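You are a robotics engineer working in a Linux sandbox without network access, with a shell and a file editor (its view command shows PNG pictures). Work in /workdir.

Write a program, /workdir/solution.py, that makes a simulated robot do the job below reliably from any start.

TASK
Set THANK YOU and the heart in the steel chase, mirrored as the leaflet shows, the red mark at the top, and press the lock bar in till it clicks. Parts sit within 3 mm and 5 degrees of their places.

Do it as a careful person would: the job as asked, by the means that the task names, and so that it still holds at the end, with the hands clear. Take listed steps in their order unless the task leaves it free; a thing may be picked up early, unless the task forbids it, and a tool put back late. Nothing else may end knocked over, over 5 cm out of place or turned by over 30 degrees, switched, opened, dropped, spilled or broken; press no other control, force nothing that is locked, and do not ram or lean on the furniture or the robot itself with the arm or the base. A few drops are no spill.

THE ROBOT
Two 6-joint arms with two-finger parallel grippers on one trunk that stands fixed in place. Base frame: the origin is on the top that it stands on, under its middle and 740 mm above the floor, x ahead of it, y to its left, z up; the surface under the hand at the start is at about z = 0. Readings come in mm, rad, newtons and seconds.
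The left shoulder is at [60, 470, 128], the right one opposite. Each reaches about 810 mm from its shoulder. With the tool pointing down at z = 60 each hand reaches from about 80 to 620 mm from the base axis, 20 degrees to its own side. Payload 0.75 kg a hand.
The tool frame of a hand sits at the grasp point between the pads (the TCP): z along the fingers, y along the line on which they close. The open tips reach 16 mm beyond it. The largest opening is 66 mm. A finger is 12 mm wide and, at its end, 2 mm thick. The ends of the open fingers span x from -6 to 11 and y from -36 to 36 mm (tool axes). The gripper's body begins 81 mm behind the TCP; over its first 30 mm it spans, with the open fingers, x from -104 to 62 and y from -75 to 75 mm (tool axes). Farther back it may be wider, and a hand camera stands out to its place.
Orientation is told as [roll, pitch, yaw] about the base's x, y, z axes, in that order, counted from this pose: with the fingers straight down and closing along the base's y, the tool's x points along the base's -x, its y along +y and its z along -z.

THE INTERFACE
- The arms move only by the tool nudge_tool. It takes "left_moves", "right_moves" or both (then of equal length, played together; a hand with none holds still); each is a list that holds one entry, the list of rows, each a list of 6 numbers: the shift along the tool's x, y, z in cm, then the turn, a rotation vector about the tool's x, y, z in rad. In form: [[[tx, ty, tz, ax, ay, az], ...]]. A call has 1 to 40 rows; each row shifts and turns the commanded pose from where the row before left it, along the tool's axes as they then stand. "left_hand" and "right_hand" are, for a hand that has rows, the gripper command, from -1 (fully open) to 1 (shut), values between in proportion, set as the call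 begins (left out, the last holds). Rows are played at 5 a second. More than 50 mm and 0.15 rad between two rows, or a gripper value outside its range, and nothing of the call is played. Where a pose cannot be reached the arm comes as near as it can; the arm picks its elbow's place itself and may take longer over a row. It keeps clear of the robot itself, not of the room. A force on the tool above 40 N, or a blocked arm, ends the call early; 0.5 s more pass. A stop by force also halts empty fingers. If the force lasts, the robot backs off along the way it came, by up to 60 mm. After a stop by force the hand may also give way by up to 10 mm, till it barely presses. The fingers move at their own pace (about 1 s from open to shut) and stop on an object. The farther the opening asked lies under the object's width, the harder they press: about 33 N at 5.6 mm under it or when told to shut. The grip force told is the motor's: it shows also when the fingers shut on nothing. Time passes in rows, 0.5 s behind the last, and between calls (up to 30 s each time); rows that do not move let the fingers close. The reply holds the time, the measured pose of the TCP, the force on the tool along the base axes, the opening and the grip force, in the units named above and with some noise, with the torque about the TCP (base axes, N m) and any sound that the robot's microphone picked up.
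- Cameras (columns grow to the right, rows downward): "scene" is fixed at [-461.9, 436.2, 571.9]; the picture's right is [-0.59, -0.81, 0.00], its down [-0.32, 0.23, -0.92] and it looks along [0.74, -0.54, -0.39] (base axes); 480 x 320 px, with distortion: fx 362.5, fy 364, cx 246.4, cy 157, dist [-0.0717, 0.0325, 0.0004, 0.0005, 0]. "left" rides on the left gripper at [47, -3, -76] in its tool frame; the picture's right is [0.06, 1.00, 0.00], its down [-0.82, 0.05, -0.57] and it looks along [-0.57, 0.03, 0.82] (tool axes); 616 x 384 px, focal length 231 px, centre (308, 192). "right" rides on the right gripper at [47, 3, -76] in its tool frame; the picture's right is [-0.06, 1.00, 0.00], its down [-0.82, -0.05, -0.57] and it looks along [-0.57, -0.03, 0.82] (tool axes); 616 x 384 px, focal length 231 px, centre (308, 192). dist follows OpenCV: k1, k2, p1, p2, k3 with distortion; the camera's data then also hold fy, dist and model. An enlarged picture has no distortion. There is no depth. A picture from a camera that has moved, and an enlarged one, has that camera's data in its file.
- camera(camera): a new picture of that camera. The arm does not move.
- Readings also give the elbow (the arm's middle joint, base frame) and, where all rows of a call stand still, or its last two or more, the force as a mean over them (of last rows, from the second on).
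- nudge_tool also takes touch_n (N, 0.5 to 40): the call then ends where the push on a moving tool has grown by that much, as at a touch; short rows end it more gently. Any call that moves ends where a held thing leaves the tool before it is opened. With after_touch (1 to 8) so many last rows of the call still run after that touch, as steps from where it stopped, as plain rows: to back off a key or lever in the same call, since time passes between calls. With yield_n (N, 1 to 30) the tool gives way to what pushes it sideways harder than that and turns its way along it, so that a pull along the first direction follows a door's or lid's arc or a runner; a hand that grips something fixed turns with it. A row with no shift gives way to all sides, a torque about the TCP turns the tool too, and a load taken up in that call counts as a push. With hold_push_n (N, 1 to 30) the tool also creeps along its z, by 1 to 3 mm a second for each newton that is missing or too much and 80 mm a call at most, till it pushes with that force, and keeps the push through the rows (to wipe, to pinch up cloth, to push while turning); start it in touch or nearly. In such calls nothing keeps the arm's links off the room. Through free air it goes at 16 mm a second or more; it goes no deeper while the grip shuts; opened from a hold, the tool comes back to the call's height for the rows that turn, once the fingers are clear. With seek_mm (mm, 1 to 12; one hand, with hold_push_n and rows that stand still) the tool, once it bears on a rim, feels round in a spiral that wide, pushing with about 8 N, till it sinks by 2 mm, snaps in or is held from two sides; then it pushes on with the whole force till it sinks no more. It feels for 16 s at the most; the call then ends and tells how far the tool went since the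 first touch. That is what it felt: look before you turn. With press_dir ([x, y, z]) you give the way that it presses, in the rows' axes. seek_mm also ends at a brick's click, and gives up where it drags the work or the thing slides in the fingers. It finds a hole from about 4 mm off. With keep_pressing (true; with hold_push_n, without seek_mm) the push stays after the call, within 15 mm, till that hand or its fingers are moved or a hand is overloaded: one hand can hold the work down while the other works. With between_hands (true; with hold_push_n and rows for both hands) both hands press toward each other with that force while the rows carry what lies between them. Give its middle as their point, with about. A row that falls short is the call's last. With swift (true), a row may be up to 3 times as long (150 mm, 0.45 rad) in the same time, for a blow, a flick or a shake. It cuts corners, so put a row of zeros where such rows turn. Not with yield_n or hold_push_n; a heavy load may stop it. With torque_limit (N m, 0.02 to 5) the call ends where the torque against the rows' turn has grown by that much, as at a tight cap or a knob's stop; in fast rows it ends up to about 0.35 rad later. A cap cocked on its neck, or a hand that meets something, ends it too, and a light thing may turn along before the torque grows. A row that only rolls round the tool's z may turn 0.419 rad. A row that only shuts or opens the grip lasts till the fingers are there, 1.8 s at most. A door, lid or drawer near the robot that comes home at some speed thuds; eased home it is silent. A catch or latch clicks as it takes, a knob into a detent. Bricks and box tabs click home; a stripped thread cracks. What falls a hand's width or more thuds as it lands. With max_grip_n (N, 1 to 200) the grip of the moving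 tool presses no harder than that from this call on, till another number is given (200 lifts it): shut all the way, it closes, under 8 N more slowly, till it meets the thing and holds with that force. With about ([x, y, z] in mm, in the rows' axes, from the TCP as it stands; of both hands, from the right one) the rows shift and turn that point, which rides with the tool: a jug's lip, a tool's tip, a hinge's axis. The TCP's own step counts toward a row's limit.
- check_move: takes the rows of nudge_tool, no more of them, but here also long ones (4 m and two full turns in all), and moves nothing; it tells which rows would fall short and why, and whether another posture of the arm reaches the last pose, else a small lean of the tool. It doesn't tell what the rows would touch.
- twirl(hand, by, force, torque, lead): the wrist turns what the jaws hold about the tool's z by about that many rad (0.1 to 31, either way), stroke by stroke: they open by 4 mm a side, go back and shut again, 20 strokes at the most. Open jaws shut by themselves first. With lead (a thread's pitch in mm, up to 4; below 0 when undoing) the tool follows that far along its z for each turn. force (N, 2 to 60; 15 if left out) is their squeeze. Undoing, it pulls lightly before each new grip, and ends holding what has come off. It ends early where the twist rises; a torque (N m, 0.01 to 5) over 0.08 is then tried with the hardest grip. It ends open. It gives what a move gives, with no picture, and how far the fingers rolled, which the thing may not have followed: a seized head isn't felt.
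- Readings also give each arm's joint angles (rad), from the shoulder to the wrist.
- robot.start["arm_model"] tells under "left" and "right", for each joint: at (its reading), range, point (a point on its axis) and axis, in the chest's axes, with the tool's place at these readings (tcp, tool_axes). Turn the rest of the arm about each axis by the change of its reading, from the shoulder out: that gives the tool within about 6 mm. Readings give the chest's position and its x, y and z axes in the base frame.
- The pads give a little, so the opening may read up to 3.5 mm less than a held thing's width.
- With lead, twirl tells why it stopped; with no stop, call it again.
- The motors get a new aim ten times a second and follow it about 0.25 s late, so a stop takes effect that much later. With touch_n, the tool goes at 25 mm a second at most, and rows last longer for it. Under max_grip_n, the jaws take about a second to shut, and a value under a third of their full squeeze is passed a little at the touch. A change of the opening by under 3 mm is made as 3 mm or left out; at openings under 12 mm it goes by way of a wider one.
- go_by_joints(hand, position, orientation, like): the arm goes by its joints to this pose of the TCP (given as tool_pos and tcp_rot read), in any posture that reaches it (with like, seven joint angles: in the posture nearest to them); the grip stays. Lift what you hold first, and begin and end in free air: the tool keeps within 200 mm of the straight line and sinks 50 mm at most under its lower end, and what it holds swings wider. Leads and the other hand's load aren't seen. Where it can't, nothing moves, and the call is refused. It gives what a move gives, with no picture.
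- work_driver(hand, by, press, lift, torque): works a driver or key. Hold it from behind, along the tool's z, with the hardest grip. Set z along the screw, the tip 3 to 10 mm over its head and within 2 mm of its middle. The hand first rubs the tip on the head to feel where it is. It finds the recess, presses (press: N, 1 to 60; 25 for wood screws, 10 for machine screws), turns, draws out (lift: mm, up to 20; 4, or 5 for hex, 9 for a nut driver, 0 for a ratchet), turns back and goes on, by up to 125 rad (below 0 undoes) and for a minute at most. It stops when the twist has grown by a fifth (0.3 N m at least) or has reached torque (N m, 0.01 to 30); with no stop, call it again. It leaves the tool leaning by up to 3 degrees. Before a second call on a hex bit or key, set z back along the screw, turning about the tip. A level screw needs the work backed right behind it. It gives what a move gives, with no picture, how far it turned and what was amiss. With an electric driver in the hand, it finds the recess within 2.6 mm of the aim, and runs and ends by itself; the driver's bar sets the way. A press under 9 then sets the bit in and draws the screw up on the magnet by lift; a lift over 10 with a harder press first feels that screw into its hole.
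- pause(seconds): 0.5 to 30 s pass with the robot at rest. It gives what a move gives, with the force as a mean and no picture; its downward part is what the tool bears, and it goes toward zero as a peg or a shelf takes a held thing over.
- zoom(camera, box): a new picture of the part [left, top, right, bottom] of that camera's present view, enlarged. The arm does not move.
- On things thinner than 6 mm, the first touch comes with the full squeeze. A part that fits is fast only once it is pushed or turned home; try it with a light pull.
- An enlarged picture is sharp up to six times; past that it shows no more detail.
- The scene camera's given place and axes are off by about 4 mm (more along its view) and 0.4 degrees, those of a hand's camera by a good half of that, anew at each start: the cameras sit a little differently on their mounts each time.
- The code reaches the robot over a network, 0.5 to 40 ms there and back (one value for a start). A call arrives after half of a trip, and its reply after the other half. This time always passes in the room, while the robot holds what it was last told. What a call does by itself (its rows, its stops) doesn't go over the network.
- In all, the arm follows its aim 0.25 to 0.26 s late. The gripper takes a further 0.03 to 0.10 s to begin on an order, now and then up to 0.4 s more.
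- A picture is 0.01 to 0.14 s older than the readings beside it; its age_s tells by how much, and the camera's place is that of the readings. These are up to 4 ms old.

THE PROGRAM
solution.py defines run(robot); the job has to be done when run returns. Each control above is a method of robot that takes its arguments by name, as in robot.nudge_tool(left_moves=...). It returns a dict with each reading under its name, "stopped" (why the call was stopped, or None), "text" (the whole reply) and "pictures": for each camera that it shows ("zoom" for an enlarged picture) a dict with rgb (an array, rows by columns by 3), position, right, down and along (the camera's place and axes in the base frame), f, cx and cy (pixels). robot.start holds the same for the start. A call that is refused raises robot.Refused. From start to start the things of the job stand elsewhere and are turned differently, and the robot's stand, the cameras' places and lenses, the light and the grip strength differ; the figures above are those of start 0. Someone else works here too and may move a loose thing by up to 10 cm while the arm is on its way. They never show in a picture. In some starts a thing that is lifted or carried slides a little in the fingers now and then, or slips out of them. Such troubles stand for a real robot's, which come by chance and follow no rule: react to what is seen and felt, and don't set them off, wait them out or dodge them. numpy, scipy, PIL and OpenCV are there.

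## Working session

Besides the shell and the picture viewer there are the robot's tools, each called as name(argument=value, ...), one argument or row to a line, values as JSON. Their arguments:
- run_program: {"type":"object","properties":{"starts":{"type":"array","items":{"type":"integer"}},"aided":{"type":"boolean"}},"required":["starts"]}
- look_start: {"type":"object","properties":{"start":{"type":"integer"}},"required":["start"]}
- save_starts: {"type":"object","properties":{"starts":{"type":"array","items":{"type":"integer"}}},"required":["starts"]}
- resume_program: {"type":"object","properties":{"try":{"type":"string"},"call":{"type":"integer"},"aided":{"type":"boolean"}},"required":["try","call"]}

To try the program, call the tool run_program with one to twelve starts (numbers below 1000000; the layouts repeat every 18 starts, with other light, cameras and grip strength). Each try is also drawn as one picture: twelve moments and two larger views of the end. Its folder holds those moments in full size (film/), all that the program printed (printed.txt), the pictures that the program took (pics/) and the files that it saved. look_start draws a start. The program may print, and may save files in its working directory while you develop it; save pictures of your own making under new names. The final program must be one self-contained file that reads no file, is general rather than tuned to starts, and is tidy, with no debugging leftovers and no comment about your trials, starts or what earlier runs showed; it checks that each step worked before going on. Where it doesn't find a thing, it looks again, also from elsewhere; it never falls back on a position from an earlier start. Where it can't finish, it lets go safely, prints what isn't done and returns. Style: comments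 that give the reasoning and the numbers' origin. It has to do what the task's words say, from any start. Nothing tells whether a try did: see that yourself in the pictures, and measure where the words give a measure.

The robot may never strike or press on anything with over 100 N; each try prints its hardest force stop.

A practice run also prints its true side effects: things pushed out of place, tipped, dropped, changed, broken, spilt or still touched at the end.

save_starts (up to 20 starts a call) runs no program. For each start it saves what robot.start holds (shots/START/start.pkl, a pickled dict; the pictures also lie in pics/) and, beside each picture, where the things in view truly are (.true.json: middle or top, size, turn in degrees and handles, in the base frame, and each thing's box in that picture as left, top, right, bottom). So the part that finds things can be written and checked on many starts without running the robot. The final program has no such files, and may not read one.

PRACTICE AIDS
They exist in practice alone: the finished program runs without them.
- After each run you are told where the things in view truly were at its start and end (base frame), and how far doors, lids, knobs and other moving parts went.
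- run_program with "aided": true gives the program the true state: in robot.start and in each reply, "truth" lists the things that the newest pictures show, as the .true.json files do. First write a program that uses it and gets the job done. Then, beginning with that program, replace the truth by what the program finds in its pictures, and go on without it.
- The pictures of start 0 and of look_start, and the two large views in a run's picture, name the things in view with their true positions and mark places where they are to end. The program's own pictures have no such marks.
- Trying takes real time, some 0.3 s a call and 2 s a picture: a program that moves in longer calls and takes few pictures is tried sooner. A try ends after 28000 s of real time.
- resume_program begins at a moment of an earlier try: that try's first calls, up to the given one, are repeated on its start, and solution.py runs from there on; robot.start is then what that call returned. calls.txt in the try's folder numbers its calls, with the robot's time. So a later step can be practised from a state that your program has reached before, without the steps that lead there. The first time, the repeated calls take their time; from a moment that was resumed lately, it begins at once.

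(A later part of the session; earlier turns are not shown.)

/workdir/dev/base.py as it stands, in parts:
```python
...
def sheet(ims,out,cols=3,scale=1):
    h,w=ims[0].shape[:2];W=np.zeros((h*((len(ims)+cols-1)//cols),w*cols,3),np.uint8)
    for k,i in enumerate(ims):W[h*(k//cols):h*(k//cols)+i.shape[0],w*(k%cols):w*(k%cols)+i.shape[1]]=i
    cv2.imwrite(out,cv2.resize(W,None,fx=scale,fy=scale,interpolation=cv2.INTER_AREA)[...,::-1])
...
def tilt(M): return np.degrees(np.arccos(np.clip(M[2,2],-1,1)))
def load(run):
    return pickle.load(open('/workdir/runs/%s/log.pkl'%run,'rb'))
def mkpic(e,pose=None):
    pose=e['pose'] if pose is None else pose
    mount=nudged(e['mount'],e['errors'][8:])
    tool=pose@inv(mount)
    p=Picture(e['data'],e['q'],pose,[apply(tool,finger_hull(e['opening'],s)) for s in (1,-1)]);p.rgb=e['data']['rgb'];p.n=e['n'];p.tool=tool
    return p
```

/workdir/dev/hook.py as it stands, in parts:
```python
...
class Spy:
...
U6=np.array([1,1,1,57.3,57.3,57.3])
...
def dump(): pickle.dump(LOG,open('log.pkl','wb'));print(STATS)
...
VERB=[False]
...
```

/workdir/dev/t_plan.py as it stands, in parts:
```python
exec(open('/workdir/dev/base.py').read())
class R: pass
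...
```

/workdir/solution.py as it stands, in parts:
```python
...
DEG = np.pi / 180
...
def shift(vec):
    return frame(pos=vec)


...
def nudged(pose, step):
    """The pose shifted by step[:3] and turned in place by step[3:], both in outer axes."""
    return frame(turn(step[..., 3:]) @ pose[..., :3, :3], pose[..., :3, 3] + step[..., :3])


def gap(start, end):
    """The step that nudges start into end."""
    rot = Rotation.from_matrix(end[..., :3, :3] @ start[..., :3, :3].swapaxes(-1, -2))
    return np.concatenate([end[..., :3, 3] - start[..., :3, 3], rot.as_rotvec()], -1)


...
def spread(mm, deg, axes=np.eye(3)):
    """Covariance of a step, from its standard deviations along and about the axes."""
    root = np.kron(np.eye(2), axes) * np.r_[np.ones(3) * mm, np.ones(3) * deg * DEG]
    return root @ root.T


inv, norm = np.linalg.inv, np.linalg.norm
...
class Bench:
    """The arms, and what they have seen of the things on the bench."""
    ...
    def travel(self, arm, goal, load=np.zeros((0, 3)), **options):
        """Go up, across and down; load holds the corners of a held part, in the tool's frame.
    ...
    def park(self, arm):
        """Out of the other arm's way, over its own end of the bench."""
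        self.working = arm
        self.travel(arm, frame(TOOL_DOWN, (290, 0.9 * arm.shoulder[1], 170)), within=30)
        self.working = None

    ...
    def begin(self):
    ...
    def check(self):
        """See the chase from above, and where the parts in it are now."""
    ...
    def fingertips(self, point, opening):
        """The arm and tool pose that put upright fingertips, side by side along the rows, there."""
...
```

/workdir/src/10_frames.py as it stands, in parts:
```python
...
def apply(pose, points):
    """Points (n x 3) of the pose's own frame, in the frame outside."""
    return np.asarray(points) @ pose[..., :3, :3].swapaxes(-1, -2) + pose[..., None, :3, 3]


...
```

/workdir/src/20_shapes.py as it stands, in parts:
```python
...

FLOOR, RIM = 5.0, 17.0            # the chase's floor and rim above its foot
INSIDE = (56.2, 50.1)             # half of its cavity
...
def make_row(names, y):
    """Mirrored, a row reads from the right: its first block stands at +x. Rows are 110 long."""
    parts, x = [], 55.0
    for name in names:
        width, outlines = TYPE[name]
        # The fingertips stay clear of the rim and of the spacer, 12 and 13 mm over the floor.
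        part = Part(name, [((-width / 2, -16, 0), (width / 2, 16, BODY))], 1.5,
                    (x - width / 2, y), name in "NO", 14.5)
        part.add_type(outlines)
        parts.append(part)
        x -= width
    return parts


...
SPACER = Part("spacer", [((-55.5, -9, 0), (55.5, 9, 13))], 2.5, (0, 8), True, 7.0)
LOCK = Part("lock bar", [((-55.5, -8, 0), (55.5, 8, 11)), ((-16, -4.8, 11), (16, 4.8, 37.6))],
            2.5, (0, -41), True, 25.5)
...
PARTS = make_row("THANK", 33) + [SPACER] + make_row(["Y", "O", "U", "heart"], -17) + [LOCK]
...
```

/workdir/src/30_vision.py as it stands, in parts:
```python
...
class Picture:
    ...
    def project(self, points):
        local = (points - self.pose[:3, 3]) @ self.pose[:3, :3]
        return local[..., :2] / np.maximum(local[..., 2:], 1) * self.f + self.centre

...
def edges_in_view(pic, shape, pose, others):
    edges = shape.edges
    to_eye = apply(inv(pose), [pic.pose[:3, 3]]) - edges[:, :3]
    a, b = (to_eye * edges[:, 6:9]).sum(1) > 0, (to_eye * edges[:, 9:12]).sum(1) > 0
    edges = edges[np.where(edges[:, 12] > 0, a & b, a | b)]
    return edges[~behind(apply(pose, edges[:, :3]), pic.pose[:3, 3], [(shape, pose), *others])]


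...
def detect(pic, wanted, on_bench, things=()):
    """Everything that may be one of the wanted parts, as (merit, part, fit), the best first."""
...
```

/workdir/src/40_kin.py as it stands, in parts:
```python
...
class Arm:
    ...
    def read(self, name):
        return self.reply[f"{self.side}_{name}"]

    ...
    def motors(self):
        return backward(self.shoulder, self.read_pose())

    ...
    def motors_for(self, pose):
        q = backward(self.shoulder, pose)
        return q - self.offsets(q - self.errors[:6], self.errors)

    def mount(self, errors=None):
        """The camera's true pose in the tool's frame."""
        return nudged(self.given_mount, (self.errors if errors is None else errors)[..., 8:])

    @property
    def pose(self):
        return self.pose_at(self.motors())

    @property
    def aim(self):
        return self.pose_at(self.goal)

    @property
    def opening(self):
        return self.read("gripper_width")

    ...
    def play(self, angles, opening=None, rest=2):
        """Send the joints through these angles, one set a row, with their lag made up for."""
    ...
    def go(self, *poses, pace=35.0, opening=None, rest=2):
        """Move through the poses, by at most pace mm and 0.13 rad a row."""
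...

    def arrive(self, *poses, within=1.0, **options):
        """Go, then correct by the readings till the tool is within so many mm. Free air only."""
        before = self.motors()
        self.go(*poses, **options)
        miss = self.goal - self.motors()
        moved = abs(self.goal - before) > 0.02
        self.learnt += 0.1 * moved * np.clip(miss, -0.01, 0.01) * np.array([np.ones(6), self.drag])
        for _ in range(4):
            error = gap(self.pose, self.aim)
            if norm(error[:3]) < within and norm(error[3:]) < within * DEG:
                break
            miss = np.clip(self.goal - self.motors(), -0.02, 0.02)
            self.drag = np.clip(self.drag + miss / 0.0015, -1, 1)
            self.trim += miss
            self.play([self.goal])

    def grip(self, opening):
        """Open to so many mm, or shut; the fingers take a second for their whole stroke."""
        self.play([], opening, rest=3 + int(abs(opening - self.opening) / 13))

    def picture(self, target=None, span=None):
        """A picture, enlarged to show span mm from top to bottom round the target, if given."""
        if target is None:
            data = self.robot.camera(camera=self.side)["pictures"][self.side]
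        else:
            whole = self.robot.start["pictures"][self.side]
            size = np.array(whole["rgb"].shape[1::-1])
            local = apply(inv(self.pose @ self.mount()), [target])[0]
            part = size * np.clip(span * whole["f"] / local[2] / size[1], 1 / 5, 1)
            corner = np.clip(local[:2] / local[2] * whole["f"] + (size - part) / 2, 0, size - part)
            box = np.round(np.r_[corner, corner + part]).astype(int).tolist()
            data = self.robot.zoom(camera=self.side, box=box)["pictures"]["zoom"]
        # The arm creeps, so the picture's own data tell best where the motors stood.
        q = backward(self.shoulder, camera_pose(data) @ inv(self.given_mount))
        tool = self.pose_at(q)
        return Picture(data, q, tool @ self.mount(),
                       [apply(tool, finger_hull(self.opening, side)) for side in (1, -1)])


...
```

View /workdir/pics/a.png

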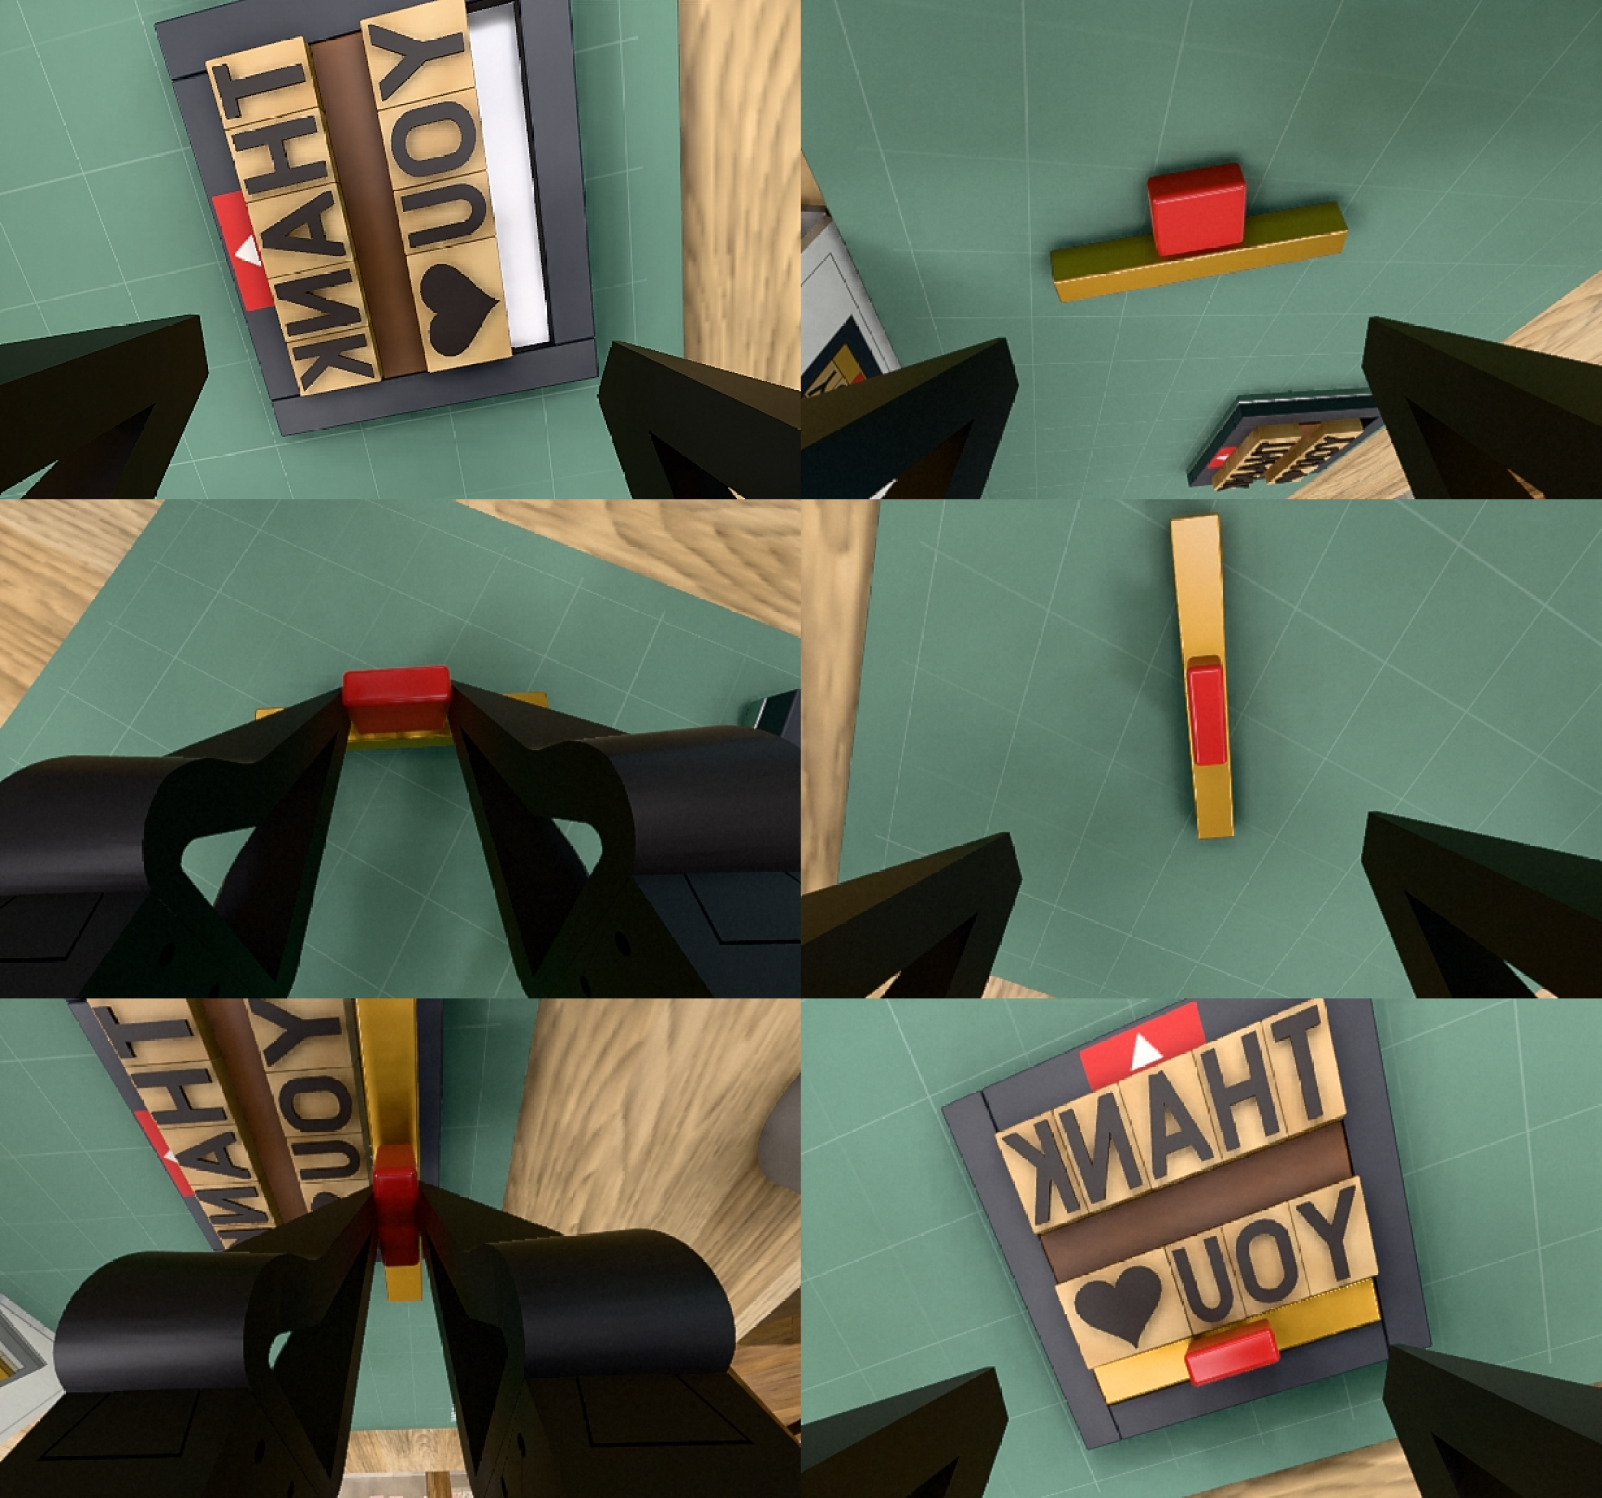

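```bash
cd /workdir; python3 - <<'EOF'
exec(open('/workdir/dev/base.py').read())
LL=load('009_start0');L={e['n']:e for e in LL if e['kind']=='pic'}
ims=[]
for n in (349,362,385):
    p=mkpic(L[n]);r=[x for x in detect(p,[LOCK],on_bench) ]
    m,_,f=r[0]
    print(n,m,f.score,apply(f.pose,[LOCK.middle]),tilt(f.pose))
    c=p.project(apply(f.pose,[LOCK.middle]))[0]
    k=3
    big=cv2.resize(p.rgb,None,fx=k,fy=k,interpolation=cv2.INTER_CUBIC)
    e=edges_in_view(p,LOCK,f.pose,[]);px=(p.project(apply(f.pose,e[:,:3]))+.5)*k-.5
    for x,y in np.round(px).astype(int): cv2.circle(big,(x,y),1,(0,255,255),-1)
    big=cv2.copyMakeBorder(big,500,500,500,500,cv2.BORDER_CONSTANT)
    x,y=(c*k).astype(int)+500
    ims.append(big[y-420:y+420,x-400:x+400])
sheet(ims,'pics/a.png',3,0.85)
EOF
```

```text
349 1.097757840156555 0.9147982 [[ 420.59 -222.37   16.33]] 94.50117263759864
362 1.0646005868911743 0.88716716 [[ 304.29 -200.31   24.96]] 2.0117323833249245
385 0.8254679918289184 0.68789 [[239.03  -0.43  19.55]] 0.5052239787138726
```

View /workdir/pics/a.png

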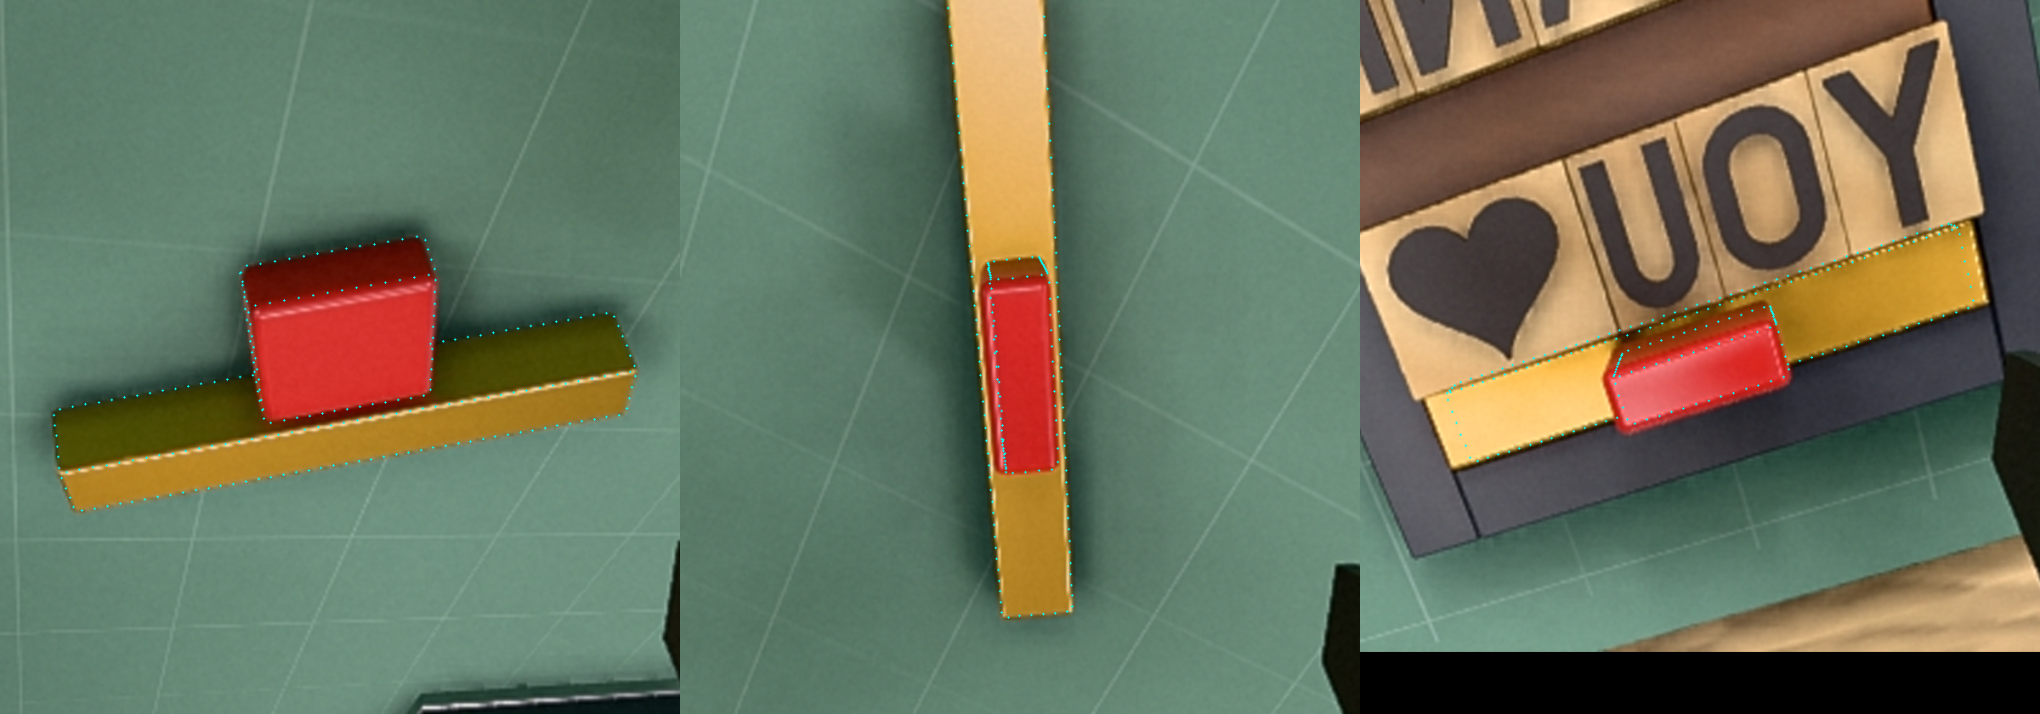

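```bash
cd /workdir; python3 - <<'EOF'
s=open('src/20_shapes.py').read()
s=s.replace("FLOOR, RIM = 5.0, 17.0 ","FLOOR, RIM = 6.0, 17.0 ")
s=s.replace("12 and 13 mm over the floor","11 and 13 mm over the floor")
s=s.replace("((-16, -4.8, 11), (16, 4.8, 37.6))","((-15.8, -5.7, 11), (15.8, 5.7, 37.7))")
open('src/20_shapes.py','w').write(s)

s=open('src/40_kin.py').read()
a=s.index('    def arrive(');b=s.index('    def grip(')
s=s[:a]+'''    def arrive(self, *poses, within=1.5, **options):
        """Go, then correct by the readings till the tool is within so many mm. Free air only.

        What is missed after a long move teaches the lag, and after a step back its width.
        """
        before = self.motors()
        self.go(*poses, **options)
        miss = np.clip(self.goal - self.motors(), -0.01, 0.01) * (abs(self.goal - before) > 0.02)
        self.learn(0.1 * miss, 0.1 * miss * self.drag)
        for _ in range(3):
            error = gap(self.pose, self.aim)
            if norm(error[:3]) < within and norm(error[3:]) < within * DEG:
                break
            miss, drag = np.clip(self.goal - self.motors(), -0.02, 0.02), self.drag
            self.drag = np.clip(drag + miss / 0.0012, -1, 1)
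            self.trim += 0.7 * miss
            self.play([self.goal])
            left = np.clip(self.goal - self.motors() - 0.3 * miss, -0.01, 0.01)
            self.learn(np.zeros(6), 0.12 * left * (self.drag - drag))

    def learn(self, middle, width):
        """Amend the lag for later moves, leaving the present command as it is."""
        self.learnt += (middle, width)
        self.trim -= middle + width * self.drag

'''+s[b:]
s=s.replace('''    def picture(self, target=None''','''    def press(self, newtons):
        """Press along the fingers for three seconds; returns the robot's words on it."""
        self.reply = self.robot.nudge_tool(**{f"{self.side}_moves": [[[0.0] * 6] * 15]},
                                           hold_push_n=newtons)
        self.command, self.goal = None, self.motors()
        return self.reply["text"]

    def picture(self, target=None''')
s=s.replace('''    @property
    def chase(self):
        return nudged(self.first_chase, self.state[:6])
''','''    def loosen_chase(self, mm, deg):
        """The chase lies loose, and may have slid by about so much."""
        self.cov[:6, :6] += spread((mm, mm, 0), (0, 0, deg))

    @property
    def chase(self):
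        return nudged(self.first_chase, self.state[:6])
''')
open('src/40_kin.py','w').write(s)
EOF
cat > dev/exp4.py <<'EOF'
def run(robot):
    robot=Spy(robot)
    try:
        robot.start=dict(robot.start)
        if 'arm_model' not in robot.start or set(robot.start['pictures'])<{'left','right'}:
            print('start keys',list(robot.start),list(robot.start.get('pictures',{})))
        pics={h:robot.camera(camera=h)['pictures'][h] for h in ('left','right')}
        robot.start['pictures']=pics
        b=Bench(robot);b.begin()
        for p in PARTS: b.poses[p]=b.chase@shift((0.5,1,0))@p.places[0]
        arm,tool=b.fingertips(LOCK.places[0,:3,3]+(0,0.5,39),14)
        VERB[0]=True
        b.travel(arm,shift(15*Z)@tool,opening=14)
        arm.arrive(shift(3*Z)@tool,pace=10)
        for f in (4,8,12,16,20,25,30):
            t=arm.press(f);print(f,gap(tool,arm.pose)*U6,arm.read('wrist_force'),arm.reply['stopped'])
            if 'click' in t: print(t);print({k:v for k,v in arm.reply.items() if k not in('pictures','truth','text')});break
        arm.go(shift(40*Z)@tool)
        b.check()
        b.park(b.working)
    except Exception: traceback.print_exc()
    dump()
EOF
cat src/*.py dev/hook.py dev/exp4.py > solution.py
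```

```text
(no output)
```

resume_program(
  try="009_start0",
  call=386,
  aided=true,
)

```text
start 0: the program ran to its end; ended at 1001 s after 47 calls; force stops 0; side effects: none; picture: runs/010_start0/film.png
truly, at the start (base frame, mm): letter t block middle [228.0, 280.0, 21.0], turned -17.0 degrees; letter h block middle [325.0, -214.0, 21.0], turned 38.0 degrees; letter a block middle [320.0, -376.0, 21.0], turned -26.0 degrees; letter n block middle [489.0, 164.0, 21.0], turned -165.0 degrees; letter k block middle [277.0, -178.0, 21.0], turned -9.0 degrees; letter y block middle [218.0, 104.0, 21.0], turned -93.0 degrees; letter o block middle [269.0, 127.0, 21.0], turned 78.0 degrees; heart block middle [118.0, 35.0, 12.0], turned 108.0 degrees; spacer bar middle [449.0, 52.0, 16.0], turned -45.0 degrees; lock bar middle [422.0, -225.0, 16.0], turned 16.0 degrees; steel chase middle [285.0, 0.0, 18.0], turned -90.0 degrees; wood type board middle [360.0, 0.0, 5.0], turned -90.0 degrees; wood type leaflet middle [637.0, 0.0, 133.0], turned -90.0 degrees
truly, at the end (base frame, mm): letter t block middle [319.0, -46.0, 27.0], turned -90.0 degrees; letter h block middle [319.0, -26.0, 27.0], turned -90.0 degrees; letter a block middle [319.0, -2.0, 27.0], turned -90.0 degrees; letter n block middle [319.0, 22.0, 27.0], turned 90.0 degrees; letter k block middle [320.0, 44.0, 27.0], turned -90.0 degrees; letter y block middle [269.0, -44.0, 27.0], turned -90.0 degrees; letter o block middle [269.0, -20.0, 27.0], turned -90.0 degrees; letter u block middle [269.0, 2.0, 27.0], turned -90.0 degrees; heart block middle [270.0, 34.0, 27.0], turned -90.0 degrees; spacer bar middle [294.0, 0.0, 22.0], turned -90.0 degrees; lock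 bar middle [244.0, 0.0, 34.0], turned -90.0 degrees; squishy toy middle [300.0, -741.0, 186.0]; coin dish middle [450.0, -760.0, 167.0], turned 0.0 degrees
1.9   8.9] y-91.4 t0.0
 #14 cal left chase True 0.62/1008 innov [ 1.  -0.2  2.3 -0.  -0.6  0.2] chase [286.8  -5.8   8.9] y-92.2 t0.0
 #16 cal left chase True 0.69/1029 innov [ 4.1 -1.1  2.2 -0.7 -1.   0.4] chase [284.5  -1.4   8.9] y-89.9 t0.0
 #19 cal left chase True 0.91/1041 innov [-0.8  0.6 -1.2  0.2 -0.1  0. ] chase [283.6  -0.7   8.9] y-89.8 t0.0
 #21 cal left chase True 0.68/876 innov [ 0.  -0.1 -0.3  0.  -0.   0. ] chase [283.4  -0.6   8.9] y-89.8 t0.0
 #24 cal right chase True 0.73/1068 innov [ 3.  -3.9 -5.7 -0.8 -0.7  2.4] chase [284.7  -0.2   8.9] y-89.5 t0.0
 #26 cal right chase True 0.81/1029 innov [ 0.6 -1.1  1.1 -0.4  0.1  0.1] chase [287.3   1.4   8.9] y-89.4 t0.0
 #28 cal right chase True 0.66/1035 innov [ 0.6  1.   2.   0.1 -0.1 -0.1] chase [285.5   0.1   8.9] y-89.4 t0.0
 #31 cal right chase False 0.54/1050 innov [-0.3 -0.5  0.2 -0.1  0.2 -0.1] chase [285.5   0.1   8.9] y-89.4 t0.0
 #33 cal right chase True 0.63/933 innov [-0.5 -0.6 -0.3 -0.1  0.  -0. ] chase [285.   -0.3   8.9] y-89.4 t0.0
    #34 r aim [240.7  -0.7  84.9] miss [-0.3 -0.5 -0.5 -0.1  0.  -0. ] F [3.3 8.7 0.2] w 14.2
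    #35 r aim [240.7  -0.7  72.9] miss [-0.6 -0.1 -0.   0.2  0.1  0.4] F [0.6 1.7 7.8] w 14.2
4 [-0.5 -0.   2.9  0.2  0.1  0.4] [1.5, 3.4, 8.5] None
8 [-0.5  0.1  2.9  0.3  0.   0.4] [1.7, 3.1, 10.7] None
12 [-0.5  0.3  2.9  0.5  0.   0.4] [0.3, 2.1, 13.9] None
16 [-0.4  0.7  2.7  0.7 -0.1  0.4] [-0.6, 0.2, 18.8] None
   [40 nudge_tool] ['heard: snap']
20 [-0.5  1.   1.8  1.  -0.2  0.4] [-1.1, -2.7, 21.2] None
25 [-0.3  1.3  1.8  1.6 -0.3  0.4] [-1.6, -3.7, 27.0] None
30 [-0.4  1.5  1.9  1.8 -0.5  0.3] [-3.3, -7.2, 32.7] None
    #44 r aim [240.7  -0.7 109.9] miss [ 1.8  1.   0.2  0.2 -0.1  0.1] F [ 0.   2.7 -3.1] w 14.2
    #45 r aim [258.2 -11.9 172.8] miss [ 0.6  0.3 -0.9 -0.   0.3  0. ] F [ 2.5  5.4 -0.4] w 66.0
 #46 cal right chase True 0.81/795 innov [ 0.8  0.5  0.9  0.1 -0.1 -0.2] chase [285.1  -0.3   8.9] y-89.3 t0.0
#46 check T [ 1.   2.  -0.9  2.4  0.6  0.1] | H [ 0.7  1.8 -0.4  2.   0.5  0.2] | A [ 0.4  1.9 -1.5  1.7  0.8 -0. ] | N [ 0.8  2.1 -0.9  2.5 -0.6 -0.1] | K [ 0.4  1.7 -0.8  1.4 -0.1 -0.2] | spacer [-0.4  1.1  1.4  0.   0.3  0.4] | Y [ 0.9  0.4 -0.1 -1.1  0.3 -0.2] | O [ 0.9  0.1 -0.1 -1.6 -0.2  1. ] | U [ 0.3  0.  -1.3 -1.7  0.4 -0.6] | heart [ 0.2  0.4  0.4 -0.7 -0.3 -0.2] | lock bar [-0.1 -0.7  0.   0.1 -0.  -0.4]
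    #47 r aim [ 290.  -423.1  170. ] miss [ 0.2  1.1  2.9  0.3 -0.6 -0.1] F [4.5 2.2 1.6] w 66.0
{'calls': 47, 'pics': 16}
```

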